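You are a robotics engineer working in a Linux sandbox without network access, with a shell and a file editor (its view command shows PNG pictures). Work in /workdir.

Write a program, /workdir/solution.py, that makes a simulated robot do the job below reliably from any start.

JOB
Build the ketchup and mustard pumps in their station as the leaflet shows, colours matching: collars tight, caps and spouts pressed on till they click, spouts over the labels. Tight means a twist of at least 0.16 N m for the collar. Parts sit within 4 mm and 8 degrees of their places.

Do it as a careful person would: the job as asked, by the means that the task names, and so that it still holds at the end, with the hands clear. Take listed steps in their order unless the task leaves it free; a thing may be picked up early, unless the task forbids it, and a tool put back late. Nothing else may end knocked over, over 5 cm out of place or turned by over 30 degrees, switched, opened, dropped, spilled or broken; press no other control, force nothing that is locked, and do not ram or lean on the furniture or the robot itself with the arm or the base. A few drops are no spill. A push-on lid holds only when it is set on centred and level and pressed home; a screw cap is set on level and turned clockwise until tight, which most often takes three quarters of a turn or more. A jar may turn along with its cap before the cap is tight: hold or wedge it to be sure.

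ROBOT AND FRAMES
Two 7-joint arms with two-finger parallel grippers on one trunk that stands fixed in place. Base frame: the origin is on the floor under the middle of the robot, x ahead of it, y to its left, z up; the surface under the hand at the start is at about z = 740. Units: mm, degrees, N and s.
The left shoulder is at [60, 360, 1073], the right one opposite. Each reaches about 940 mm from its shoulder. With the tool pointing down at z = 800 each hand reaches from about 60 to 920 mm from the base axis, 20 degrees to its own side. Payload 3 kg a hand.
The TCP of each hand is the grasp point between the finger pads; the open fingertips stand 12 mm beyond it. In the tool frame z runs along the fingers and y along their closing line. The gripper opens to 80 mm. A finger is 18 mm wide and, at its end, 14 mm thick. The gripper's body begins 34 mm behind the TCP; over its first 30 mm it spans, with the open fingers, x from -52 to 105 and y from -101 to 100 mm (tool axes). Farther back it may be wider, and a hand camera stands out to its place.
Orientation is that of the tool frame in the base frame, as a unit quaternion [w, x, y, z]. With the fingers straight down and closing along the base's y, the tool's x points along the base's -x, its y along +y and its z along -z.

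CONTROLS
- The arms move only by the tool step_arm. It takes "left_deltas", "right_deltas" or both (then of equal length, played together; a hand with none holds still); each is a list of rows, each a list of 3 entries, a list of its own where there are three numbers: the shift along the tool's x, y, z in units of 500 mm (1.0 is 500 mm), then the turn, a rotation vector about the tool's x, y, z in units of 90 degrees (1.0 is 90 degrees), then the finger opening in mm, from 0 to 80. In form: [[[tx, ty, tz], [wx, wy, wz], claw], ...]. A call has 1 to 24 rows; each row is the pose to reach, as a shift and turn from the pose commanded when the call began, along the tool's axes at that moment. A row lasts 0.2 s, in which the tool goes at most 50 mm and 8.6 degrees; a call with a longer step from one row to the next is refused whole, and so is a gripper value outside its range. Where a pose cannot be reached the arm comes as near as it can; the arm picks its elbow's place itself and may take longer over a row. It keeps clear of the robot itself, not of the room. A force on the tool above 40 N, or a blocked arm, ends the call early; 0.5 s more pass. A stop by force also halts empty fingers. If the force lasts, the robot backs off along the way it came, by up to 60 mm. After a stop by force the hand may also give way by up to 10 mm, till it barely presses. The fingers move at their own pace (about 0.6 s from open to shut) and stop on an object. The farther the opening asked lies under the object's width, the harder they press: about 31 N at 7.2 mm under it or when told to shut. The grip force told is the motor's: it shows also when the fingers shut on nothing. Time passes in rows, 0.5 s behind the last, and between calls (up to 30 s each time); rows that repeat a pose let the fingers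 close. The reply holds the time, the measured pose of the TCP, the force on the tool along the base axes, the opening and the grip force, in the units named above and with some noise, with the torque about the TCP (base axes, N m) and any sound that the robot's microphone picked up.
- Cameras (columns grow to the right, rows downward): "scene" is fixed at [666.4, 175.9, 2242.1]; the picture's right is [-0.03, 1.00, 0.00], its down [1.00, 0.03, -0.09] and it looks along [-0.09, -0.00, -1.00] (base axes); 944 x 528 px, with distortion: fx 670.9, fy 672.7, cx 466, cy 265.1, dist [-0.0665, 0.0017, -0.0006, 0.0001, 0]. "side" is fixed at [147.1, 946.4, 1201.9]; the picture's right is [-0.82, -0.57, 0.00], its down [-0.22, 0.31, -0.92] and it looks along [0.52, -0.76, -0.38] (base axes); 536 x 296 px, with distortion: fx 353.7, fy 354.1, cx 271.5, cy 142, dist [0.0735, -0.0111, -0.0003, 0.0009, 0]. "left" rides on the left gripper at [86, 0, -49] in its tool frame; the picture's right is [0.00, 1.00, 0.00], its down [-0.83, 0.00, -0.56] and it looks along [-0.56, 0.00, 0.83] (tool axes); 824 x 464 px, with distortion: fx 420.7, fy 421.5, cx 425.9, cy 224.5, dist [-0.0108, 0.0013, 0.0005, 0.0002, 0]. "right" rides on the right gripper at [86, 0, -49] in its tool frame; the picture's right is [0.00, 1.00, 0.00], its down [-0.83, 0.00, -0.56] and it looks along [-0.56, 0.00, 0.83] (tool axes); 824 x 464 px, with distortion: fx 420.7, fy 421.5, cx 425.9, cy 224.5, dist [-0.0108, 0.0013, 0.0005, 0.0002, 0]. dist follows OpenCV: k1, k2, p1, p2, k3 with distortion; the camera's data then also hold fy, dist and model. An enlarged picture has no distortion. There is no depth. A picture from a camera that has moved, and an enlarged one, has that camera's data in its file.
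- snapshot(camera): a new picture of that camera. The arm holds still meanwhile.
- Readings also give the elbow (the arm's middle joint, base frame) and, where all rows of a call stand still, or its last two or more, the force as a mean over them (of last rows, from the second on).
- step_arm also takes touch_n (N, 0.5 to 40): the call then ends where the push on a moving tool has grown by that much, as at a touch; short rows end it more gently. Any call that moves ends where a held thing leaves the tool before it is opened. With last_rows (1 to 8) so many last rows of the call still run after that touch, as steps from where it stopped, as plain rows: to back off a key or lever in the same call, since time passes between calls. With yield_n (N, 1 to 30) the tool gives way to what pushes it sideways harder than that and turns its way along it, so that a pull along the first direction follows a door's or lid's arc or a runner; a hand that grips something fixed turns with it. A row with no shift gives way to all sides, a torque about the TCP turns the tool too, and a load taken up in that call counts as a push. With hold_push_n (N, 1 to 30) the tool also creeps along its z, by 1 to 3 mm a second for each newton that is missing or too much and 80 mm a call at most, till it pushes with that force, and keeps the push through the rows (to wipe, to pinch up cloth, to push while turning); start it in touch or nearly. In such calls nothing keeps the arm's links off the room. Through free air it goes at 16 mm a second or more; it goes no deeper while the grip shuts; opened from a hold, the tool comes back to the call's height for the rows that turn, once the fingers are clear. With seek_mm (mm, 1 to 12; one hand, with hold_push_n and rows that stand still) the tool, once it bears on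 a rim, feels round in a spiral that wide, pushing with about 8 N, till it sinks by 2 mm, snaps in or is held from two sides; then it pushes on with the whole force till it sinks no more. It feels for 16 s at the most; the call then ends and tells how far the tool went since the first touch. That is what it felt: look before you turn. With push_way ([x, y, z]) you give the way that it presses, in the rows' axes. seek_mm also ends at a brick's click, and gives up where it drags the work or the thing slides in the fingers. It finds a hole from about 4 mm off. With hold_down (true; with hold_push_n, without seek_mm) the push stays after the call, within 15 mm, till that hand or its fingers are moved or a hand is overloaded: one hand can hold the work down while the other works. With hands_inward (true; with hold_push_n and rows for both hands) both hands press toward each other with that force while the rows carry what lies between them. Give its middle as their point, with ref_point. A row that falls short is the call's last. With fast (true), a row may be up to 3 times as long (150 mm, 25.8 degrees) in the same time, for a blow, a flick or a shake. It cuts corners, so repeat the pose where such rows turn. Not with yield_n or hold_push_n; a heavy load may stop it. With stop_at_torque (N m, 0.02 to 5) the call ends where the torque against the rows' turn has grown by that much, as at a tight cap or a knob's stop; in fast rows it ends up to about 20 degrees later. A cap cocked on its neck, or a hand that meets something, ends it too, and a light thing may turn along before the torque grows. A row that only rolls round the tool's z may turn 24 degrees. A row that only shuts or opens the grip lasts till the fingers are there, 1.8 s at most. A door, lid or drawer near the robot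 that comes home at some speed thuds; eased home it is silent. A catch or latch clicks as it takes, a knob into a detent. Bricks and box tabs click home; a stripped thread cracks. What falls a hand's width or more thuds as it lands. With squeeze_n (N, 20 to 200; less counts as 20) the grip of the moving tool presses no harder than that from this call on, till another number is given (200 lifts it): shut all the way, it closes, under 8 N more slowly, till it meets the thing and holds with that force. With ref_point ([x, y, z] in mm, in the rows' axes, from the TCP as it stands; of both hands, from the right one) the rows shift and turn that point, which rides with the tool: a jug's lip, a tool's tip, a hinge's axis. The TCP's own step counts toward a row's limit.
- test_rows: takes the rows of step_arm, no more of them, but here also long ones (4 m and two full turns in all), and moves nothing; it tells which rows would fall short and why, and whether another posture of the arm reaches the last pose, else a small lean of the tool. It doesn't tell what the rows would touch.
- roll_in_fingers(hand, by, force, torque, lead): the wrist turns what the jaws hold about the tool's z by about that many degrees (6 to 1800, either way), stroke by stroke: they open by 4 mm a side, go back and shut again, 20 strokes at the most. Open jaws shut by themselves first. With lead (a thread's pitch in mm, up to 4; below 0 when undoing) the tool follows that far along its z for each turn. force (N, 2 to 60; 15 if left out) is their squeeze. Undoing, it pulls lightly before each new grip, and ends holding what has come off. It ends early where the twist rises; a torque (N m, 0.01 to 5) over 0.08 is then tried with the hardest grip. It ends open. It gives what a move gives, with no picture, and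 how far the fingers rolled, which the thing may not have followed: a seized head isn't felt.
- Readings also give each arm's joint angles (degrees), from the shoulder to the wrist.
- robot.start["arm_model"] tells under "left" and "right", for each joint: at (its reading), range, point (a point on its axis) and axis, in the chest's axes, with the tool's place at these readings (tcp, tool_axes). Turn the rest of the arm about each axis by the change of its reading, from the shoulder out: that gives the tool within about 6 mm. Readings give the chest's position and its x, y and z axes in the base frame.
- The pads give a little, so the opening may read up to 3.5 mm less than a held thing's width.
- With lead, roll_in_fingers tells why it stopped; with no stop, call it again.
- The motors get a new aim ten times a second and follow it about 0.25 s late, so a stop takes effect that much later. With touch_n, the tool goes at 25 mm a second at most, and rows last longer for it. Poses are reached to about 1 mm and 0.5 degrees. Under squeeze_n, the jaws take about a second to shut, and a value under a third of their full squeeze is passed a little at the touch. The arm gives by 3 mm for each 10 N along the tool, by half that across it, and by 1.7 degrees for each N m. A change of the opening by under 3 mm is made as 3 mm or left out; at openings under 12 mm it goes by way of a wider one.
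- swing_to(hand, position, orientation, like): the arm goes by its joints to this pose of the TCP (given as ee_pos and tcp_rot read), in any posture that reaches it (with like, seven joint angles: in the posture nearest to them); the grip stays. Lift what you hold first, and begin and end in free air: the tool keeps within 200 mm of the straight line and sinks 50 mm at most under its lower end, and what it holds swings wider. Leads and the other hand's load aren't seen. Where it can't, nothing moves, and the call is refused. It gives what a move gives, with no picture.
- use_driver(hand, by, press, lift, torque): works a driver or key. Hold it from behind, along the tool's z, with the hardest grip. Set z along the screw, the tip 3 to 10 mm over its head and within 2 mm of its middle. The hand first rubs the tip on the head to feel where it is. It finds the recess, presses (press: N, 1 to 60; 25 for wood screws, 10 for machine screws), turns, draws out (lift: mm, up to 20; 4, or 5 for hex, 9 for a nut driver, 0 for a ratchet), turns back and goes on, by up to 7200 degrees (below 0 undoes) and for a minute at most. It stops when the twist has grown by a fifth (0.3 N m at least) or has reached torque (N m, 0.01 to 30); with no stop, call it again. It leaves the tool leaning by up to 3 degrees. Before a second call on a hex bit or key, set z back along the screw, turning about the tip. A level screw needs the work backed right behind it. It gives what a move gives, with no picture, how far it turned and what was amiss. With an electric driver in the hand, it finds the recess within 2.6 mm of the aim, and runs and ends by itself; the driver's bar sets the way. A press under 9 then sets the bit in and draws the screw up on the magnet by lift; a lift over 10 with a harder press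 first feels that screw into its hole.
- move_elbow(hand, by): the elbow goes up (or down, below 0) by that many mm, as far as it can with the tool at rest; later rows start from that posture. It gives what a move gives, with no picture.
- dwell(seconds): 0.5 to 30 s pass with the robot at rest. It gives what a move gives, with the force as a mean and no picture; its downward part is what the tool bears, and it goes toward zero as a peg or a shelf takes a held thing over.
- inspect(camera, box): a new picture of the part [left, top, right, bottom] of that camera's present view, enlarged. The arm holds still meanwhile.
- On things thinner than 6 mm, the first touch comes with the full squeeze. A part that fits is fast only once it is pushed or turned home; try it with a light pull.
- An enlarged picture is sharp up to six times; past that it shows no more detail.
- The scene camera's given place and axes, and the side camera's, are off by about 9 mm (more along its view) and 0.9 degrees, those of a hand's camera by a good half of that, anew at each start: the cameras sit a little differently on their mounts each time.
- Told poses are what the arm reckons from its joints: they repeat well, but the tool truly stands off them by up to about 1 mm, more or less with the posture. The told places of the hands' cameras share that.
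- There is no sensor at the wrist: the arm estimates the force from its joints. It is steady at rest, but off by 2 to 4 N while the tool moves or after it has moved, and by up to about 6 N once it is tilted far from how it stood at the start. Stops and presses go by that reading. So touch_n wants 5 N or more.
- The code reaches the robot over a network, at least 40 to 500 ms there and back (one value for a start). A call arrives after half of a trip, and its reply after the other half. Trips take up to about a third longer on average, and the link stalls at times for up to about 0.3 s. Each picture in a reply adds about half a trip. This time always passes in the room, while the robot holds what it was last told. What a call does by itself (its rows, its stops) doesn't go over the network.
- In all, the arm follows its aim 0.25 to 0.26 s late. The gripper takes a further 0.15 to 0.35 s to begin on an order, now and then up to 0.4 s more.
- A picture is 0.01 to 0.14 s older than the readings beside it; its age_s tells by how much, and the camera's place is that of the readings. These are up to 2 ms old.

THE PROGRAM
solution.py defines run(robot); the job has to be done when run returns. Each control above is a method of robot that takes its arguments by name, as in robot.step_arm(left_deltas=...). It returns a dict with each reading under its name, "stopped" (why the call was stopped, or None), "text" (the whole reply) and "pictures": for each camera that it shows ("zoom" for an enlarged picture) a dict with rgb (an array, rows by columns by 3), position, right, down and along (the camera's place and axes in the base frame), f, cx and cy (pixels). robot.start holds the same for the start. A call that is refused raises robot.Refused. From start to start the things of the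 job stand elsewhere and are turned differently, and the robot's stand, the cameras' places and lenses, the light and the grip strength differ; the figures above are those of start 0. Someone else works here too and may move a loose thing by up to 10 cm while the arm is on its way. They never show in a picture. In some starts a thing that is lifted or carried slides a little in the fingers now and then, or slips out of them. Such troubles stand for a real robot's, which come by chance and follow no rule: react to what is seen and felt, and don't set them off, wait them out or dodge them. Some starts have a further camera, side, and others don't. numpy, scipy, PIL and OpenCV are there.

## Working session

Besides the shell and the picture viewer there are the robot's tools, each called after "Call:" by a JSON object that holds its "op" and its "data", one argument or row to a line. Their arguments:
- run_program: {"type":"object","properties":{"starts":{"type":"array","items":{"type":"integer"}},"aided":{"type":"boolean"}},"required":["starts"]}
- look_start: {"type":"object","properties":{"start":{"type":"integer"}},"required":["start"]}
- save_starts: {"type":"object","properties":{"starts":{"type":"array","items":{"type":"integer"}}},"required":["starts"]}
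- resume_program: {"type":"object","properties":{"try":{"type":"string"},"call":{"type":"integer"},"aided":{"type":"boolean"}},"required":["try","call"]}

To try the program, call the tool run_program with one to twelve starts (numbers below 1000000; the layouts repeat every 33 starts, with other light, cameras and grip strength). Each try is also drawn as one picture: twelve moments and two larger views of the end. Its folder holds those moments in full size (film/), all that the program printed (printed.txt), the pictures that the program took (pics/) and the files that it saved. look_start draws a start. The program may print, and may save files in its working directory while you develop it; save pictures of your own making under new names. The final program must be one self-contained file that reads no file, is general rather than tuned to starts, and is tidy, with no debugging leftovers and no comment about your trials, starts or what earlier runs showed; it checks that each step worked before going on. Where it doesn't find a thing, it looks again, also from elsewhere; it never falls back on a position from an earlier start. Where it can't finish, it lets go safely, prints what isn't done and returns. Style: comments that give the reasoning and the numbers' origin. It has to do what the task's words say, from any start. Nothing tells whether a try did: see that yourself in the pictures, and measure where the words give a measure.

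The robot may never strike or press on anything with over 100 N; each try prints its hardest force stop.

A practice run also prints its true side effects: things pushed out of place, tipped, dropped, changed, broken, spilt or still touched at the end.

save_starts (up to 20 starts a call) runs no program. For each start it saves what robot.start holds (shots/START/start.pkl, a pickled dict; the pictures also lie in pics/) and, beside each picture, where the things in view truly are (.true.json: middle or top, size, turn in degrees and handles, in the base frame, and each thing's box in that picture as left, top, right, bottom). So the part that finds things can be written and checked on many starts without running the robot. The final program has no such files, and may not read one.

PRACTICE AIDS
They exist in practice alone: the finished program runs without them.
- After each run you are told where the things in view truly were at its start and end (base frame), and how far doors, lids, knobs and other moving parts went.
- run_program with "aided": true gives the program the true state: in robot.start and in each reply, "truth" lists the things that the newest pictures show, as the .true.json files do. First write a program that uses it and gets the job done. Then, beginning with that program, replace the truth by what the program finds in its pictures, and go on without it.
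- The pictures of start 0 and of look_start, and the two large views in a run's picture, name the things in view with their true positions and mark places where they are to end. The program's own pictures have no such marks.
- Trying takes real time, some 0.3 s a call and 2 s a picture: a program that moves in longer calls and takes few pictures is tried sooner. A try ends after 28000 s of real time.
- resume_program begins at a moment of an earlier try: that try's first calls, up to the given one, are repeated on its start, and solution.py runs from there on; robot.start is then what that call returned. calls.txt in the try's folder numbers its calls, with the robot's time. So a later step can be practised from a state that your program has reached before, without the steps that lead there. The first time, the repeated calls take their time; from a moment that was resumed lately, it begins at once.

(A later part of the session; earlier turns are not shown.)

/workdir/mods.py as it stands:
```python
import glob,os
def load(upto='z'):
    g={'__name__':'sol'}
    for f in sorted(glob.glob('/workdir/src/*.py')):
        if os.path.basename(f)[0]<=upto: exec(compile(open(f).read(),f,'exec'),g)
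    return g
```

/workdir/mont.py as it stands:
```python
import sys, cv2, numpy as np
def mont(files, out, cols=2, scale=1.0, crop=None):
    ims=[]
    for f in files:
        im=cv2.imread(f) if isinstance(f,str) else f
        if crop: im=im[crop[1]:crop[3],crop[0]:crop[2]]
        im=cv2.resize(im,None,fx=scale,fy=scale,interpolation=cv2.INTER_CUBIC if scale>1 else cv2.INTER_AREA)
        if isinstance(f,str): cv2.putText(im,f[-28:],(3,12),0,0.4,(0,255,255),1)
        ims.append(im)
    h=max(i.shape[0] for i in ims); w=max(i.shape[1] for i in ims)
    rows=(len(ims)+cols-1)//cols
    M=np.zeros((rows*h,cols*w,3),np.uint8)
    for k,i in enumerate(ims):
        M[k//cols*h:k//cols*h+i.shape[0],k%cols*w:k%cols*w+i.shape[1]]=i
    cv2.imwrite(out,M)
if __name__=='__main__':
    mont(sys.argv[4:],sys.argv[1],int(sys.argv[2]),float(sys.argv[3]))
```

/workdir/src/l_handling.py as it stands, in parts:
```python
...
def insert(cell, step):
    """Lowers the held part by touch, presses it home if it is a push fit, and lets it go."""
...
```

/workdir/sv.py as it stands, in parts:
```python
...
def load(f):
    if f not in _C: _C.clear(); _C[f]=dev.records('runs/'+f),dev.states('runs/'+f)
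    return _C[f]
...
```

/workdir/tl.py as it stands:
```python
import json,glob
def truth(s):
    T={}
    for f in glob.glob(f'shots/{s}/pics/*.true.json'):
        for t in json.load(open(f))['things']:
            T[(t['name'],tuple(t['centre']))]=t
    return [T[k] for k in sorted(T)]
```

```bash
cd /workdir; cat build.py; cat dev.py; cat sv.py | head -80
```

```text
"""build.py [dev|final] [main file]: joins src/*.py into solution.py"""
import glob,sys,re
mode=sys.argv[1]
text='\n\n'.join(open(f).read() for f in sorted(glob.glob('/workdir/src/*.py')))
if mode=='dev':
    if len(sys.argv)>2: text+='\n\n'+open(sys.argv[2]).read()
    text+="\n\n_run = run\n\n\ndef run(robot):\n    import sys\n    sys.path.insert(0, '/workdir')\n    import dev\n    dev.run(_run, robot, globals())\n"
else:
    text=re.sub(r'^ *log\(.*\n','',text,flags=re.M); assert 'log(' not in text.replace('np.log(','')
compile(text,'solution.py','exec'); open('/workdir/solution.py','w').write(text); print(len(text.splitlines()),'lines')
"""Development only: records every call with its reply, and replays such a record."""
import pickle,sys,cv2,time,traceback,numpy as np,os
def pack(r):
    r=dict(r)
    if 'pictures' in r: r['pictures']={k:dict(p,rgb=cv2.imencode('.png',p['rgb'],[cv2.IMWRITE_PNG_COMPRESSION,1])[1]) for k,p in r['pictures'].items()}
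    return r
def unpack(r):
    r=dict(r)
    if 'pictures' in r: r['pictures']={k:dict(p,rgb=cv2.imdecode(p['rgb'],1)) for k,p in r['pictures'].items()}
    return r
NOW=[0,0.0]
import fcntl,ctypes
HELD=[]; LIBC=ctypes.CDLL('libc.so.6')
def lock():
    # at most three programs compute at a time, which bounds the memory
    while not HELD:
        for k in range(3):
            f=open(f'/tmp/devlock{k}','w')
            try: fcntl.flock(f,fcntl.LOCK_EX|fcntl.LOCK_NB); HELD.append(f); return
            except OSError: f.close()
        import select; select.select([],[],[],0.05)
def unlock():
    LIBC.malloc_trim(0)
    while HELD: HELD.pop().close()
TRUTH=[]; LIVE={}
NAMES={'body':'pump body','ball':'valve ball','cap':'plunger cap'}
CEN={'body':(0,0,-33.5),'ball':(0,0,0),'spring':(0,0,0),'plunger':(0,0,37.5),'collar':(0,0,9),'cap':(0,0,11),'spout':(0,-25.5,25.5)}
def truth(kind,T,frame=None):
    c=T[:3,:3]@CEN[kind.name]+T[:3,3]; C=[t for t in TRUTH if t['name']==NAMES.get(kind.name,kind.name)]
    if not C: return ''
    t=min(C,key=lambda t:np.linalg.norm(t['centre']-c)); e=c-t['centre']; tilt=np.degrees(np.arccos(np.clip(T[2,2],-1,1)))
    if frame is not None: e=e@frame[:3,:3]
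    return f"ERR {e} tilt {tilt:.0f}/{t.get('tilt')}"+(f" yaw {np.degrees(np.arctan2(T[1,0],T[0,0])):.0f}/{t.get('yaw')}" if kind.name in('body','spout') else '')
class Recorder:
    def __init__(s,robot):
        s.robot=robot; s.start=robot.start; s.Refused=robot.Refused; s.f=open('rec.pkl','wb'); pickle.dump(('start',{},pack(s.start)),s.f)
    def __getattr__(s,name):
        def call(**kw):
            if 'cell' in LIVE:
                S=state(LIVE['cell'],LIVE.get('steps',[]))
                if S['room'] is LIVE.get('room'): S['room']=None
                else: LIVE['room']=S['room']
                with open('states.pkl','ab') as f: pickle.dump((NOW[0],S),f)
            try:
                unlock()
                try: r=getattr(s.robot,name)(**kw)
                finally: lock()
            except s.Refused as e:
                pickle.dump((name,kw,str(e)),s.f); s.f.flush(); NOW[0]+=1; print('refused',name,e,file=open('log.txt','a')); raise
            if r.get('truth'): TRUTH[:]=r['truth']
            if name=='step_arm': r.pop('pictures',None)
            pickle.dump((name,kw,pack(r)),s.f); s.f.flush(); NOW[0]+=1; NOW[1]=r.get('time',NOW[1]); return r
        return call
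def records(folder):
    out=[]
    with open(folder+'/rec.pkl','rb') as f:
        while True:
            try: out.append(pickle.load(f))
            except (EOFError,pickle.UnpicklingError): return out
class End(BaseException): pass
class Replay:
    class Refused(Exception): pass
    def __init__(s,folder,upto=10**9): s.rec=records(folder); s.start=unpack(s.rec[0][2]); s.k=0; s.upto=upto; NOW[:]=0,0.0
    def __getattr__(s,name):
        def call(**kw):
            s.k+=1
            if s.k>=min(len(s.rec),s.upto): raise End('end of record')
            n,k,r=s.rec[s.k]; NOW[0]=s.k
            if n!=name: raise End(f'diverged at {s.k}: {name} instead of {n}')
            if isinstance(r,str): raise s.Refused(r)
            NOW[1]=r.get('time',NOW[1]); return unpack(r)
        return call
def run(main,robot,g):
    f=open('log.txt','a',buffering=1); real=print; t0=time.time(); cv2.setNumThreads(1)
    def log(*a,**k): real(f'[{NOW[0]} {NOW[1]:.0f}s]',*a,file=f)
    said=[]
    def both(*a,**k):
        log('PRINT',*a); real(*a); said.append(str(a))
        if sum('nowhere' in x for x in said)>=2 or NOW[1]>2300: raise End('cut short in dev')
    np.set_printoptions(precision=1,suppress=True,linewidth=170); g['log']=log; g['truth']=truth; g["print"]=both
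    C,L=g['Cell'],g['leaflet_steps']
    def steps(): x=L(); LIVE.setdefault('steps',list(x)); return x
    g['Cell']=lambda r:LIVE.setdefault('cell',C(r)); g['leaflet_steps']=steps
    try: main(Recorder(robot))
    except End as e: real(e)
    except BaseException: log(traceback.format_exc()); raise
    finally:
        unlock(); import resource; log('real %.0f s, cpu %.0f s, rss %d MB'%(time.time()-t0,time.process_time(),resource.getrusage(0).ru_maxrss/1024))
def state(c,steps):
    P=c.parts
    return dict(reading={k:v for k,v in c.reading.items() if k not in('pictures','truth','text')},room=c.room.pieces,shades=list(c.room.shades),station=c.station,low=c.low,high=c.high,
      arms=[(a.camera,a.offsets,a.opening) for a in c.arms],parts=[(p.place,None if p.holder is None else c.arms.index(p.holder),0 if p.grip is None else -1-p.kind.grips.index(p.grip),p.built,p.clicked) for p in P],
      steps=[(None if t.part is None else P.index(t.part),t.turned) for t in steps])
def states(folder):
    """state after call k (as it was when call k+1 began)"""
    out={}; room=None
    with open(folder+'/states.pkl','rb') as f:
        while True:
            try: k,S=pickle.load(f)
            except (EOFError,pickle.UnpicklingError): return out
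            room=S['room']=S['room'] or room; out[k]=S
def restore(g,robot,S=None):
    """cell and steps from a state; without one, from the tmp/state*.pkl that is nearest to robot.start"""
    import glob
    from types import SimpleNamespace
    if S is None:
        def off(S): return sum(np.abs(np.subtract(S['reading'][k],robot.start[k])).sum() for k in('left_ee_pos','right_ee_pos','time'))
        S=min((pickle.load(open(p,'rb')) for p in glob.glob('/workdir/tmp/state*.pkl')),key=off)
    cell=g['Cell'](SimpleNamespace(start=S['start'])); cell.reading=S['reading'] if robot is None or 'left_ee_pos' not in robot.start else robot.start
    if robot is not None: cell.robot=robot
    cell.room=g['Solid'](*S['room'],shades=S['shades']); cell.station,cell.low,cell.high=S['station'],S['low'],S['high']
    for a,v in zip(cell.arms,S['arms']): a.camera,a.offsets,a.opening=v
    for p,(place,h,w,p.built,p.clicked) in zip(cell.parts,S['parts']): p.place,p.holder,p.grip=place,None if h is None else cell.arms[h],None if w==0 else p.kind.grips[-1-w] if w<0 else [q for q in p.kind.grips if q.width==w][-1]
    steps=g['leaflet_steps']()
    for t,(k,t.turned) in zip(steps,S['steps']): t.part=None if k is None else cell.parts[k]
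    return cell,steps
def state_at(folder,k):
    with open(folder+'/rec.pkl','rb') as f: start=pickle.load(f)[2]
    return dict(states(folder)[k],start={n:v for n,v in start.items() if n!='pictures'})
import mods,dev,numpy as np,cv2,pickle,time,sys
from mont import mont
import tl
G=mods.load(); globals().update({k:v for k,v in G.items() if not k.startswith('__')})
np.set_printoptions(precision=1,suppress=True,linewidth=170); cv2.setNumThreads(1)
def toolof(r,h): return pose(Rotation.from_quat(np.roll(r[h+'_tcp_rot'],-1)).as_matrix(),r[h+'_ee_pos'])
def folder(s):
    import glob; return [f for f in sorted(glob.glob(f'runs/*_start{s}')) if f.split('/')[1][:3] in SURVEYS][-1]
SURVEYS=['024','025']
def views(s,cal=True):
    rec=dev.records(folder(s)); cell=Cell(SimpleNamespace(start=rec[0][2])); out=[]; A={a.side:a for a in cell.arms}
    if cal:
        for a,c in zip(cell.arms,pickle.load(open(f'tmp/cal{s}.pkl','rb'))): a.camera,a.offsets=c
    for n,k,r in rec:
        if isinstance(r,str): continue
        if 'left_ee_pos' in r: cell.reading=r
        if n=='snapshot' and k['camera']!='scene':
            a=A[k['camera']]; out.append(View(dev.unpack(r)['pictures'][a.side],a,fingers(a.gap).at(a.tool)))
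    return out
def bgr(v): return v.rgb[...,::-1].copy()
def ortho(v,z,x=(380,1100),y=(-760,860),res=2,img=None):
    H=v.P@np.array([[0,res,x[0]],[res,0,y[0]],[0,0,z],[0,0,1]])
    return cv2.warpPerspective(bgr(v) if img is None else img,H,(int((y[1]-y[0])/res),int((x[1]-x[0])/res)),flags=cv2.INTER_LINEAR|cv2.WARP_INVERSE_MAP)
def overlay(v,kind,T,shade=None,size=110,zoom=2,known=Solid()):
    pts,_=outline(v,kind.shown.at(T),1.5); c=v.project(apply(T,kind.shown.skin(5).mean(0)))[0]
    ext=max(np.ptp(v.project(pts)[0],axis=0).max()*1.25,40) if len(pts) else 60; k=size*zoom/ext
    M=np.array([[k,0,size*zoom/2-k*c[0]],[0,k,size*zoom/2-k*c[1]]])
    src=bgr(v) if shade is None else cv2.cvtColor(v.shade(shade,T[:3,3]),cv2.COLOR_GRAY2BGR)
    im=cv2.warpAffine(src,M,(size*zoom,)*2,flags=cv2.INTER_CUBIC)
    if len(pts):
        hid=known.hides(v.eye,pts,-0.5)|v.hands.hides(v.eye,pts,1.5)
        for p,h in zip(v.project(pts)[0]@M[:,:2].T+M[:,2],hid): cv2.circle(im,(int(p[0]*8),int(p[1]*8)),6,(255,0,255) if h else (0,255,0),-1,cv2.LINE_AA,3)
    return im
def seeing(V,c,b=20): return sorted([v for v in V if v.covers(v.project(c)[0],b) and not v.hands.hides(v.eye,c[None],5)[0]],key=lambda v:v.project(c)[1])
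def run_views(f):
    """all views of a run by call number, each with .truth (newest) and .reading"""
    rec=dev.records(f); cell=Cell(SimpleNamespace(start=rec[0][2])); out={}; A={a.side:a for a in cell.arms}; tr=[]
    for a,c in zip(cell.arms,pickle.load(open(f+'/cal.pkl','rb'))): a.camera,a.offsets=c
    for i,(n,k,r) in enumerate(rec):
        if isinstance(r,str): continue
        if 'left_ee_pos' in r: cell.reading=r
        if n=='snapshot' and k['camera']!='scene':
            a=A[k['camera']]; v=out[i]=View(dev.unpack(r)['pictures'][a.side],a,fingers(a.gap).at(a.tool)+a.other.solid()); v.truth=r.get('truth',[]); v.reading=cell.reading
    return out
def crop(v,c,half=16,n=128):
    p,d=v.project(np.array(c,float)); k=n/(2*half*v.K[0,0]/d); M=np.array([[k,0,n/2-k*p[0]],[0,k,n/2-k*p[1]]])
    return cv2.warpAffine(bgr(v),M,(n,n),flags=cv2.INTER_CUBIC),M
def dots(im,M,v,pts,col=(0,255,0)):
    for p in v.project(pts)[0]@M[:,:2].T+M[:,2]: cv2.circle(im,(int(p[0]*8),int(p[1]*8)),6,col,-1,cv2.LINE_AA,3)
    return im
_C={}
def load(f):
    if f not in _C: _C.clear(); _C[f]=dev.records('runs/'+f),dev.states('runs/'+f)
    return _C[f]
def moment(f,k):
    """cell, steps and view for the snapshot call k (or the last one before) of run f"""
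    rec,S=load(f)
    while rec[k][0]!='snapshot': k-=1
    cell,steps=dev.restore(G,None,dict(S[k-1],start=rec[0][2])); side=rec[k][1]['camera']; a=next(a for a in cell.arms if a.side==side)
    v=View(dev.unpack(rec[k][2])['pictures'][side],a,fingers(a.gap).at(a.tool)+a.other.solid()); v.truth=dev.TRUTH[:]=rec[k][2].get('truth',[]); v.k=k
    return cell,steps,v
def grep(run,pat):
    import glob,re
    for f in sorted(glob.glob(f'runs/{run}_start*')):
        for l in open(f+'/log.txt'):
            if re.search(pat,l): yield f[5:],int(l[1:].split()[0]),l.strip()
def sheet(ims,n=8,name='tmp/m.png'):
    ims=list(ims)
    while len(ims)%n: ims.append(0*ims[0])
    cv2.imwrite(name,np.vstack([np.hstack(ims[i:i+n]) for i in range(0,len(ims),n)]))
def label(im,s): cv2.putText(im,s,(2,12),0,0.42,(0,255,0),1,cv2.LINE_AA); return im
```

```bash
cd /workdir; N=$(grep -n "no way" runs/036_start50/log.txt | head -1 | cut -d: -f1); echo $N; sed -n "$((N>40?N-40:1)),$((N+8))p" runs/036_start50/log.txt | cut -c1-200 | uniq -c | cut -c1-210
```

```text
98
      1 [81 102s] found red collar [500.3 234.5 740.6] [-0.4  6.7 99.8] 0.87 ERR [0.3 0.1 0.6] tilt 4/0
      1 [81 102s] found red cap [488.1 344.9 741.5] [-5.4  0.3 99.9] 0.88 ERR [ 0.5 -0.1  1.5] tilt 3/0
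      1 [81 102s] found red spout [460.3 466.7 762.3] [-38.8 -84.2 -37.4] 0.8 ERR [ 0.6 -0.3  0.5] tilt 112/111 yaw -113/-112.0
      1 [81 102s] found red plunger [553.9 388.6 750.9] [  0.1   0.6 100. ] 0.83 ERR [-0.  -0.2  3.4] tilt 0/0
      1 [81 102s] found yellow collar [ 505.3 -270.7  744. ] [-14.  -21.6  96.6] 0.93 ERR [-1.  -0.7 -0.3] tilt 15/14
      1 [81 102s] found yellow cap [591.6 -26.1 748.2] [  1.6   2.7 100. ] 0.92 ERR [-0.2  0.2  0.2] tilt 2/0
      1 [81 102s] found yellow spout [810.9 -77.6 761.1] [ 91.7  13.1 -37.6] 0.9 ERR [ 357.8 -484.    -0.3] tilt 112/111 yaw 7/-112.0
      1 [81 102s] found yellow plunger [836.  144.1 742.3] [ -0.5  -0.2 100. ] 0.82 ERR [-0.1 -0.   2.8] tilt 0/0
      1 [81 102s] found steel spring [532.3  65.3 774.9] [   0.4   -2.  -100. ] 0.77 ERR [ 0.3  0.3 -0.1] tilt 179/0
      1 [81 102s] found steel spring [725.4 567.9 782.7] [ -0.6  -0.7 100. ] 0.66 ERR [ 1.4 -1.1 -0.3] tilt 1/0
      1 [81 102s] found steel ball [ 575.4 -281.9  747. ] [  0.   0. 100.] 0.75 ERR [-0.6  0.1  0. ] tilt 0/0
      1 [81 102s] found steel ball [ 582.4 -326.7  747. ] [  0.   0. 100.] 0.73 ERR [-0.6 -0.7  0. ] tilt 0/0
      1 [81 102s] found steel ball [537.6 178.6 747. ] [  0.   0. 100.] 0.71 ERR [0.6 0.6 0. ] tilt 0/0
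      1 [81 102s] found steel ball [590.3 563.3 755. ] [  0.   0. 100.] 0.64 ERR [-0.7  1.3  0. ] tilt 0/0
      1 [81 102s] PICK red body left cost 1.4 lean 27 rel 45 [-0.4 18.4 18.2] 31 0.8
      1 [82 136s] left swing_to [ 541.6  663.6 1039.6] F [-0.4  1.3  0.7] M [ -1. -12.   5.] gap 80.0 
      1 [83 137s] left step_arm [541.1 663.3 872.9] F [-0.7  1.5  0.9] M [ -2. -10.   3.] gap 39.9 
      1 [84 139s] left dwell [541.  663.5 872.8] F [0.  1.4 0.1] M [ 1. -8. -4.] gap 39.9 
      1 [85 139s] confirm red body [574.1 656.3 797.7] 0.87 moved [0.1 1.2 1.6] ERR [-1.   0.1  0.2] tilt 66/66 yaw -74/-74.0
      1 [86 142s] left step_arm [564.6 656.  824.1] F [-0.3  1.4  0.2] M [-6. -7. -2.] gap 39.9 
      1 [87 143s] left step_arm [564.6 656.2 824.1] F [-0.3  2.  -0.3] M [-9. -7. -6.] gap 29.8 
      1 [88 145s] left step_arm [ 564.7  654.8 1039.7] F [-0.2  2.6 -3.4] M [-24. -13.   1.] gap 29.8 
      1 [89 147s] left swing_to [ 624.2  243.7 1040.5] F [ 1.2  0.9 -4. ] M [-17.  32.  -4.] gap 29.8 
      1 [90 149s] left step_arm [689.6 241.1 990.7] F [ 1.8  0.8 -3.9] M [-9. 26. 12.] gap 29.8 
      1 [91 150s] left dwell [689.5 241.1 991. ] F [ 1.8  0.8 -3.8] M [-9. 27. 12.] gap 29.8 
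      1 [92 150s] spin 0.73 [ 0.1 -0.2 -0.2] ERR [ 1.3 -0.   0.1] tilt 0/0 yaw -79/-79.0
      1 [92 150s] carried red body ERR [-0.7 -0.5 -0.9] tilt 0/0 yaw -79/-79.0
      1 [93 151s] left step_arm [663.  227.6 953.7] F [ 0.7 -0.6 -2.8] M [ 3.  8. -1.] gap 29.8 
      1 [94 156s] left step_arm [665.  229.1 858.8] F [ 1.6  0.3 -2. ] M [-7. 24. 11.] gap 29.8 stopped in row 3 (left hand): the force on the tool changed by as much as was asked; the commanded pose now lies
      1 [95 157s] left step_arm [664.9 229.  858.8] F [ 1.7  0.2 -3.3] M [-3. 28. 10.] gap 29.8 stopped in row 1 (left hand): the force on the tool changed by as much as was asked; the commanded pose now lies
      1 [95 157s] excess 0.4
      1 [96 158s] left step_arm [665.  229.  858.8] F [ 1.9  0.2 -1.7] M [-3. 35. 11.] gap 37.8 
      1 [97 159s] left step_arm [699.3 245.6 897.8] F [ 0.4  0.2 -3.1] M [-27.  11.   3.] gap 37.8 
      1 [98 160s] left dwell [699.1 245.6 897.3] F [ 0.4  0.4 -2.8] M [-25.   9.   4.] gap 37.8 
      1 [99 160s] PLACED red body   ERR [ 0.6 -0.9  0.5] tilt 0/0 yaw -79/-79.0
      1 [100 161s] left dwell [699.1 245.6 897.4] F [ 0.4  0.3 -2.9] M [-25.  10.   4.] gap 37.8 
      1 [101 161s] pump red [645.9 224.6 839.8] 0.86 moved [ 0.3  0.5 -0.2] 0.1 ERR [ 0.9 -0.4  0.3] tilt 0/0 yaw -79/-79.0
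      1 [101 161s] PICK yellow body left cost 2.3 lean 43 rel 30 [ 0.3 16.  18.2] 31 0.8
      1 [102 172s] left step_arm [ 624.6  250.2 1040.1] F [ 2.1 -0.2 -1.1] M [-3. 28.  2.] gap 37.8 
      1 [103 176s] right swing_to [ 340.2 -400.6 1120.1] F [-1.1  0.1 -0.1] M [-6.  8.  5.] gap 80.0 
      1 refused swing_to it found no way there; nothing moved
      1 [105 178s] left swing_to [ 741.4  305.3 1032.4] F [-0.4 -0.7 -2.3] M [12. -7. -4.] gap 37.8 
      1 refused swing_to it found no way there; nothing moved
      1 [107 180s] left swing_to [ 762.4  388.9 1043.8] F [ 0.1  2.3 -0.6] M [  9. -10.  12.] gap 37.8 
      1 refused swing_to it found no way there; nothing moved
      1 [109 181s] left swing_to [ 784.8  310.1 1054.3] F [ 0.   1.7 -0.2] M [ 3. 11.  4.] gap 37.8 
      1 refused swing_to it found no way there; nothing moved
      1 [111 182s] left swing_to [ 765.4  232.7 1026.3] F [ 0.8  2.3 -0.7] M [12.  4. 17.] gap 37.8 
      1 refused swing_to it found no way there; nothing moved
```

```bash
cd /workdir; cat src/a_geometry.py src/b_kinematics.py
```

```text
import heapq
import re
from contextlib import suppress
from copy import copy
from dataclasses import dataclass
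from functools import cached_property, lru_cache
from itertools import cycle, islice, pairwise, product
from types import SimpleNamespace

import cv2
import numpy as np
from scipy.ndimage import gaussian_filter, map_coordinates
from scipy.optimize import differential_evolution, least_squares, minimize
from scipy.spatial.transform import Rotation

# ----------------------------------------------------------------------------------------------
# Geometry. A pose is a 4 x 4 matrix in mm; angles are degrees unless a name says otherwise.
# ----------------------------------------------------------------------------------------------

X, Y, Z = np.eye(3)


def unit(v):
    v = np.asarray(v, float)
    return v / np.maximum(np.linalg.norm(v, axis=-1, keepdims=True), 1e-12)


def pose(rotation=np.eye(3), position=(0, 0, 0)):
    T = np.zeros(np.broadcast_shapes(np.shape(rotation)[:-2], np.shape(position)[:-1]) + (4, 4))
    T[..., :3, :3], T[..., :3, 3], T[..., 3, 3] = rotation, position, 1
    return T


def shift(*offset):
    return pose(position=offset if len(offset) == 3 else offset[0])


def spin(axis, radians):
    """Rotation matrices about one unit axis (Rodrigues' formula)."""
    K = np.array([[0, -axis[2], axis[1]], [axis[2], 0, -axis[0]], [-axis[1], axis[0], 0]])
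    radians = np.asarray(radians, float)[..., None, None]
    return np.eye(3) + np.sin(radians) * K + (1 - np.cos(radians)) * (K @ K)


def turn(axis, degrees, about=(0, 0, 0)):
    R = spin(unit(axis), np.radians(degrees))
    return pose(R, about - R @ about)


def back(T, mm):
    return T @ shift(0, 0, -mm)


def up(T, mm):
    return shift(0, 0, mm) @ T


def raised(T, z):
    return up(T, max(0, z - T[2, 3]))


def inverse(T):
    R = np.swapaxes(T[..., :3, :3], -1, -2)
    return pose(R, -(R @ T[..., :3, 3:])[..., 0])


def apply(T, points):
    return np.asarray(points, float) @ T[:3, :3].T + T[:3, 3]


def rotation_vector(T):
    return cv2.Rodrigues(np.ascontiguousarray(T[:3, :3]))[0][:, 0]


def twist(vector, position=(0, 0, 0)):
    """The pose with this rotation vector (radians) and position."""
    return pose(cv2.Rodrigues(np.array(vector, float))[0], position)


def angle_between(a, b):
    return np.degrees(np.arccos(np.clip(np.sum(unit(a) * unit(b), -1), -1, 1)))


def apart(A, B):
    """Distance and angle between two poses."""
    return np.linalg.norm(A[:3, 3] - B[:3, 3]), np.degrees(np.linalg.norm(rotation_vector(inverse(A) @ B)))


def between(A, B, step_mm, step_degrees):
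    """Evenly spaced poses on the straight way from A (left out) to B."""
    distance, angle = apart(A, B)
    count = int(max(1, np.ceil(distance / step_mm), np.ceil(angle / step_degrees)))
    D = inverse(A) @ B
    return [A @ twist(rotation_vector(D) * k / count, D[:3, 3] * k / count) for k in range(1, count + 1)]


def aligned(T, direction):
    """T turned about its origin, by the shortest way, until its z axis has that direction."""
    axis = np.cross(T[:3, 2], direction)
    axis = axis if np.linalg.norm(axis) > 1e-9 else T[:3, 0]
    return turn(axis, angle_between(T[:3, 2], direction), T[:3, 3]) @ T


def heading(vector):
    return np.degrees(np.arctan2(vector[1], vector[0]))


def wrap(degrees):
    return (degrees + 180) % 360 - 180


# Fingers down, closing along the base's y, the camera on the robot's side.
DOWN = pose(np.diag([-1.0, 1.0, -1.0]))


def leaning(position, azimuth, lean):
    """Tool pose whose wrist leans towards that azimuth; a positive lean raises the camera's side."""
    return shift(position) @ turn(Z, azimuth) @ turn(Y, lean) @ DOWN
# ----------------------------------------------------------------------------------------------
# Arm kinematics, from the model that the robot gives. Joint angles are radians here.
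# ----------------------------------------------------------------------------------------------

# The forearm's middle line, from the wrist along the fifth and the sixth joint's axis: it bends aside round the wrist.
FOREARM = np.array([(-384, 0), (-290, 0), (-200, 25), (-130, 65), (-65, 70), (0, 70), (0, 0)])


def swept_angle(axis, a, b):
    """The turn about the axis that brings a towards b."""
    return np.arctan2(np.cross(a, b) @ axis, np.sum(a * b, -1) - (a @ axis) * (b @ axis))


def turns_for(axis, vector, onto, value):
    """Both turns of the vector about the axis after which its part along `onto` has that value."""
    fixed = (vector @ axis) * (axis @ onto)
    a, b = vector @ onto - fixed, np.cross(axis, vector) @ onto
    with np.errstate(invalid="ignore", divide="ignore"):
        spread = np.arccos((value - fixed) / np.hypot(a, b))
    return np.arctan2(b, a) + np.stack([spread, -spread])


def rotated(R, v):
    return (R @ v[..., None])[..., 0]


class Chain:
    def __init__(self, start, side):
        model = start["arm_model"][side]
        chest = pose(np.array(start["chest axes"]).T, start["chest position"])
        self.zero = np.radians(model["at"])
        self.low, self.high = np.radians(model["range"]).T
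        self.points = apply(chest, model["point"])
        self.axes = unit(np.array(model["axis"]) @ chest[:3, :3].T)
        self.tool = chest @ pose(Rotation.from_matrix(np.array(model["tool_axes"]).T).as_matrix(), model["tcp"])
        self.wrist = apply(inverse(self.tool), self.points[4])
        self.length = np.linalg.norm(np.diff(self.points[[0, 3, 4]], axis=0), axis=1).sum()
        # The arms are each other's mirror images, which reverses their axes.
        self.handedness = np.sign((self.points[4] - self.points[3]) @ self.axes[4])

    def forward(self, q):
        """Tool pose, and each joint's point and axis, for one posture or an array of them."""
        T, points, axes = pose(position=np.zeros(q.shape[:-1] + (3,))), [], []
        for i, (point, axis) in enumerate(zip(self.points, self.axes)):
            points.append(T[..., :3, :3] @ point + T[..., :3, 3])
            axes.append(T[..., :3, :3] @ axis)
            R = spin(axis, q[..., i] - self.zero[i])
            T = T @ pose(R, point - R @ point)
        return T @ self.tool, np.stack(points, -2), np.stack(axes, -2)

    def drift(self, q, offsets):
        """The motion from the told to the true tool pose, if the joints' zeros are off by these milliradians."""
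        return self.forward(q + offsets / 1000)[0] @ inverse(self.forward(q)[0])

    def spine(self, q):
        """Points inside the links, from the elbow to the last joint's housing, for one posture or an array of them."""
        T, points, axes = self.forward(q)
        forearm = points[..., 4:5, :] + self.handedness * FOREARM @ axes[..., 4:6, :]
        return np.concatenate([points[..., 3:4, :], forearm, (T[..., :3, 3] + self.wrist[2] * T[..., :3, 2])[..., None, :]], -2)

    def overreach(self, T):
        """By how much the arm is too short for a pose, or for each of an array of them."""
        shoulder = inverse(T)[..., :3, :] @ np.r_[self.points[0], 1]
        beside = np.linalg.norm(shoulder[..., :2], axis=-1) - np.linalg.norm(self.wrist[:2])
        return np.hypot(beside, shoulder[..., 2] - self.wrist[2]) - (self.length - 3)

    def room(self, q):
        """Degrees left to the nearest joint limit."""
        return np.degrees(np.minimum(q - self.low, self.high - q).min(-1))

    def postures(self, T):
        """Postures that reach T.

        With the last joint chosen the rest is closed form: the shoulder-to-wrist distance gives the
        elbow, the shoulder's place as seen from the hand gives the wrist, and what is left of the
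        rotation gives the three shoulder joints.
        """
        axes, shoulder, elbow, wrist, flange = self.axes, *self.points[[0, 3, 4, 6]]
        motion = T @ inverse(self.tool)
        t7 = np.arange(self.low[6], self.high[6], np.radians(3)) - self.zero[6]
        seen = spin(axes[6], t7) @ (apply(inverse(motion), shoulder) - flange) + flange - wrist
        fore, upper = wrist - elbow, shoulder - elbow
        t4 = turns_for(axes[3], fore, upper, (fore @ fore + upper @ upper - np.sum(seen ** 2, -1)) / 2)
        t4 = np.fmax(*np.radians(wrap(np.degrees(t4 + self.zero[3])))) - self.zero[3]
        unbent = spin(axes[3], -t4) @ upper - fore
        t6 = turns_for(axes[5], seen, axes[4], unbent @ axes[4])
        t5 = swept_angle(axes[4], rotated(spin(axes[5], t6), seen), unbent)
        outer = spin(axes[3], t4) @ spin(axes[4], t5) @ spin(axes[5], t6) @ spin(axes[6], t7)
        inner = motion[:3, :3] @ np.swapaxes(outer, -1, -2)
        t2 = turns_for(axes[1], axes[2], axes[0], inner @ axes[2] @ axes[0])
        t1 = swept_angle(axes[0], spin(axes[1], t2) @ axes[2], inner @ axes[2])
        t3 = swept_angle(axes[2], axes[1], rotated(spin(axes[1], -t2) @ spin(axes[0], -t1), inner @ axes[1]))
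        q = np.stack(np.broadcast_arrays(t1, t2, t3, t4, t5, t6, t7), -1).reshape(-1, 7) + self.zero
        q = q[np.isfinite(q).all(1)]
        q = (q - self.low) % (2 * np.pi) + self.low
        # Keep to the family of postures with the upper arm ahead of the trunk and the wrist unflipped:
        # between these the joints have short ways.
        return q[(self.room(q) > 4) & (np.abs(q[:, [0, 2, 4]]) < np.radians([115, 115, 135])).all(1)]

    def strain(self, q):
        """Grows with a swung-out elbow, a twisted forearm, a stretched arm and joints near their ends. It grows with
        a straight wrist, too: there the arm is soft, and may flip into postures from which it finds no way out."""
        degrees = np.degrees(q)
        near_end = np.maximum(0, 1 - np.degrees(np.minimum(q - self.low, self.high - q)) / 25)
        stretched, straight = np.maximum(0, 1 - (degrees[..., 3] - 27) / 30), np.clip(1 - degrees[..., 5] / 35, 0, 1)
        return np.sum((degrees[..., [0, 2, 4]] / [110, 110, 130]) ** 2, -1) + 3 * np.sum(near_end ** 2, -1) + 2 * stretched ** 2 + 6 * straight ** 2

    def follow(self, q, way):
        """The postures on straight lines through these poses; none if the joints can't go there with room to spare."""
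        postures = []
        for T in (T for A, B in pairwise(way) for T in between(A, B, 60, 20)):
            for _ in range(12):
                F, points, axes = self.forward(q)
                # 300 mm weigh as much as one radian.
                error = np.r_[(T[:3, 3] - F[:3, 3]) / 300, rotation_vector(T @ inverse(F))]
                if np.linalg.norm(error) < 1e-3:
                    break
                J = np.vstack([np.cross(axes, F[:3, 3] - points).T / 300, axes.T])
                q = q + J.T @ np.linalg.solve(J @ J.T + 1e-3 * np.eye(6), error)
            # At 27 degrees the elbow is stretched out.
            if np.linalg.norm(error) > 2e-3 or self.room(q) < 4 or q[3] < np.radians(32):
                return []
            postures.append(q)
        return postures
```

```bash
cd /workdir; cat > tmp/s50.py <<'E'
import sys; sys.path.insert(0,'.')
from sv import *
rec,S=load('036_start50')
for k in range(101,150):
    n,kw,r=rec[k]
    if n=='swing_to' and kw['hand']=='left':
        print(k,np.array(kw['position']),np.array(kw['like']), r if isinstance(r,str) else ('->',np.array(r['left_joint angles'])))
    elif not isinstance(r,str) and 'left_joint angles' in r: print(k,n,np.array(r['left_joint angles']),np.array(r['right_joint angles']))
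print(len(rec))
E
python tmp/s50.py | cut -c1-220 | head -40; grep -c refused runs/036*/log.txt
```

```text
102 step_arm [ -1.5  32.9   5.7  77.3  19.3 109.3  30.8] [  11.6    2.4   11.3  116.2  -20.2   35.  -143.5]
103 swing_to [ -1.5  32.9   5.7  77.2  19.2 109.4  30.8] [ -3.6 -51.9  -3.7 154.8  -2.8  77.1  -4.9]
104 [ 512.2 -205.9 1040. ] [ 53.8  31.7   8.8  84.1 -51.4  69.5 -53. ] it found no way there; nothing moved
105 [ 741.3  306.4 1032.2] [  0.5  31.5   6.1  78.2  -5.3  78.3 -19.9] ('->', array([ -0.6,  31.6,   7.7,  78.1,  -6.1,  78.5, -19.3]))
106 [ 512.2 -205.9 1040. ] [ 53.8  31.7   8.8  84.1 -51.4  69.5 -53. ] it found no way there; nothing moved
107 [ 762.6  390.2 1043.9] [  1.8  32.    8.2  82.3 -49.   77.8 -52.6] ('->', array([  1.4,  31.9,   8.7,  82.5, -49.2,  77.9, -52.3]))
108 [ 512.2 -205.9 1040. ] [ 53.8  31.7   8.8  84.1 -51.4  69.5 -53. ] it found no way there; nothing moved
109 [ 784.7  311.6 1054.2] [  7.   31.1   8.1  83.3 -51.4  69.9 -53.4] ('->', array([  6.9,  31.2,   8.3,  83.2, -51.5,  70.1, -53.5]))
110 [ 512.2 -205.9 1040. ] [ 53.8  31.7   8.8  84.1 -51.4  69.5 -53. ] it found no way there; nothing moved
111 [ 765.7  234.4 1026. ] [ 11.8  32.1   9.8  84.9 -50.8  70.3 -53.7] ('->', array([ 11.1,  32.2,  10.8,  84.9, -51.3,  70.7, -53.7]))
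112 [ 512.2 -205.9 1040. ] [ 53.8  31.7   8.8  84.1 -51.4  69.5 -53. ] it found no way there; nothing moved
113 [ 767.3  268.6 1002.7] [ 15.4  34.4   3.   85.1 -52.1  71.3 -50.6] ('->', array([ 15.7,  34.4,   2.6,  85.1, -51.8,  71.1, -50.6]))
114 [ 512.2 -205.9 1040. ] [ 53.8  31.7   8.8  84.1 -51.4  69.5 -53. ] it found no way there; nothing moved
115 [ 791.9  245.5 1151.8] [ 16.   30.4   4.7  72.3 -50.2  77.1 -59. ] ('->', array([ 16.9,  30.5,   3.5,  72.1, -49.5,  77.1, -59.2]))
116 [ 512.2 -205.9 1040. ] [ 53.8  31.7   8.8  84.1 -51.4  69.5 -53. ] it found no way there; nothing moved
117 [ 744.9  244.7 1107. ] [ 19.4  29.7   2.8  77.8 -47.6  85.3 -58.7] ('->', array([ 18.8,  29.6,   3.6,  78. , -48. ,  85.2, -58.3]))
118 [ 512.2 -205.9 1040. ] [ 53.8  31.7   8.8  84.1 -51.4  69.5 -53. ] it found no way there; nothing moved
119 [ 796.3  316.7 1198.8] [  8.5  27.    7.2  72.  -50.9  76.6 -48.8] ('->', array([  9.2,  27.3,   6.3,  71.5, -50.5,  76.9, -48.9]))
120 [ 512.2 -205.9 1040. ] [ 53.8  31.7   8.8  84.1 -51.4  69.5 -53. ] it found no way there; nothing moved
121 [ 802.1  182.8 1038.4] [ 14.3  37.8   9.7  74.2 -47.5  67.6 -41.9] ('->', array([ 14.2,  37.8,  10. ,  74.3, -48.3,  67.7, -41.3]))
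122 [ 512.2 -205.9 1040. ] [ 53.8  31.7   8.8  84.1 -51.4  69.5 -53. ] it found no way there; nothing moved
123 [ 763.1  235.  1216.2] [ 16.6  12.7  -0.   92.4 -45.7  53.1 -41. ] ('->', array([ 15.8,  12.8,   0.9,  92.2, -45.5,  53.3, -41.5]))
124 [ 512.2 -205.9 1040. ] [ 53.8  31.7   8.8  84.1 -51.4  69.5 -53. ] it found no way there; nothing moved
125 [ 800.7  306.2 1380.1] [  6.8  19.3   4.2  62.6 -32.8  63.5 -44.3] ('->', array([  9.9,  19.1,  -0.2,  63. , -30.5,  62.7, -45.1]))
126 [ 512.2 -205.9 1040. ] [ 53.8  31.7   8.8  84.1 -51.4  69.5 -53. ] it found no way there; nothing moved
127 [ 783.2  283.4 1516.5] [ 29.2  21.1 -20.5  53.3 -52.   59.4 -55.1] ('->', array([ 28. ,  20.9, -18.7,  53.3, -52.7,  59.5, -55.1]))
128 [ 512.2 -205.9 1040. ] [ 53.8  31.7   8.8  84.1 -51.4  69.5 -53. ] it found no way there; nothing moved
129 [ 852.5  267.4 1330.4] [ 26.1  36.8 -16.5  49.8 -53.4  68.2 -49.3] ('->', array([ 27.5,  37. , -19.1,  50. , -51.7,  67.7, -49.5]))
130 [ 512.2 -205.9 1040. ] [ 53.8  31.7   8.8  84.1 -51.4  69.5 -53. ] it found no way there; nothing moved
131 [731.9 103.9 964.2] [ 17.1  37.2   6.3  80.3  -9.   64.1 -26.4] ('->', array([ 17.3,  37.2,   6.1,  80.4,  -9. ,  64.1, -26.2]))
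132 [ 512.2 -205.9 1040. ] [ 53.8  31.7   8.8  84.1 -51.4  69.5 -53. ] it found no way there; nothing moved
133 [ 690.7  532.8 1024.8] [ 36.2  41.4 -40.1 101.8 -70.8  78.5 -16.1] ('->', array([ 35.9,  41.1, -39.6, 101.9, -71. ,  78.8, -15.9]))
134 [ 512.2 -205.9 1040. ] [ 53.8  31.7   8.8  84.1 -51.4  69.5 -53. ] it found no way there; nothing moved
135 [ 756.6  249.2 1368.7] [ 34.1  33.9 -18.3  45.5 -52.3  94.4 -11.6] ('->', array([ 36.2,  34.4, -22.8,  45.4, -49.4,  93.6, -12.2]))
136 [ 512.2 -205.9 1040. ] [ 53.8  31.7   8.8  84.1 -51.4  69.5 -53. ] it found no way there; nothing moved
137 [ 702.8  659.2 1326.1] [  1.5  30.6 -23.6  52.4 -36.5  89.  -71.3] ('->', array([  1.5,  30.3, -23.5,  52.8, -36.7,  88.8, -71.3]))
138 [ 512.2 -205.9 1040. ] [ 53.8  31.7   8.8  84.1 -51.4  69.5 -53. ] it found no way there; nothing moved
139 [829.2 522.1 945.4] [ -9.2  55.4  13.1  59.6 -61.8  77.4 -76.7] ('->', array([-10. ,  55.4,  14.5,  59.8, -63. ,  77.8, -76.5]))
140 [ 512.2 -205.9 1040. ] [ 53.8  31.7   8.8  84.1 -51.4  69.5 -53. ] it found no way there; nothing moved
141 [823.5 392.3 833.3] [  5.4  56.6  -4.1  68.3 -27.9  57.1 -74.4] ('->', array([  5.3,  56.6,  -4. ,  68.2, -27.9,  57.3, -74.3]))
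runs/036_start33/log.txt:1
runs/036_start36/log.txt:4
runs/036_start38/log.txt:0
runs/036_start39/log.txt:0
runs/036_start43/log.txt:7
runs/036_start45/log.txt:4
runs/036_start47/log.txt:4
runs/036_start49/log.txt:0
runs/036_start50/log.txt:250
runs/036_start64/log.txt:5
```

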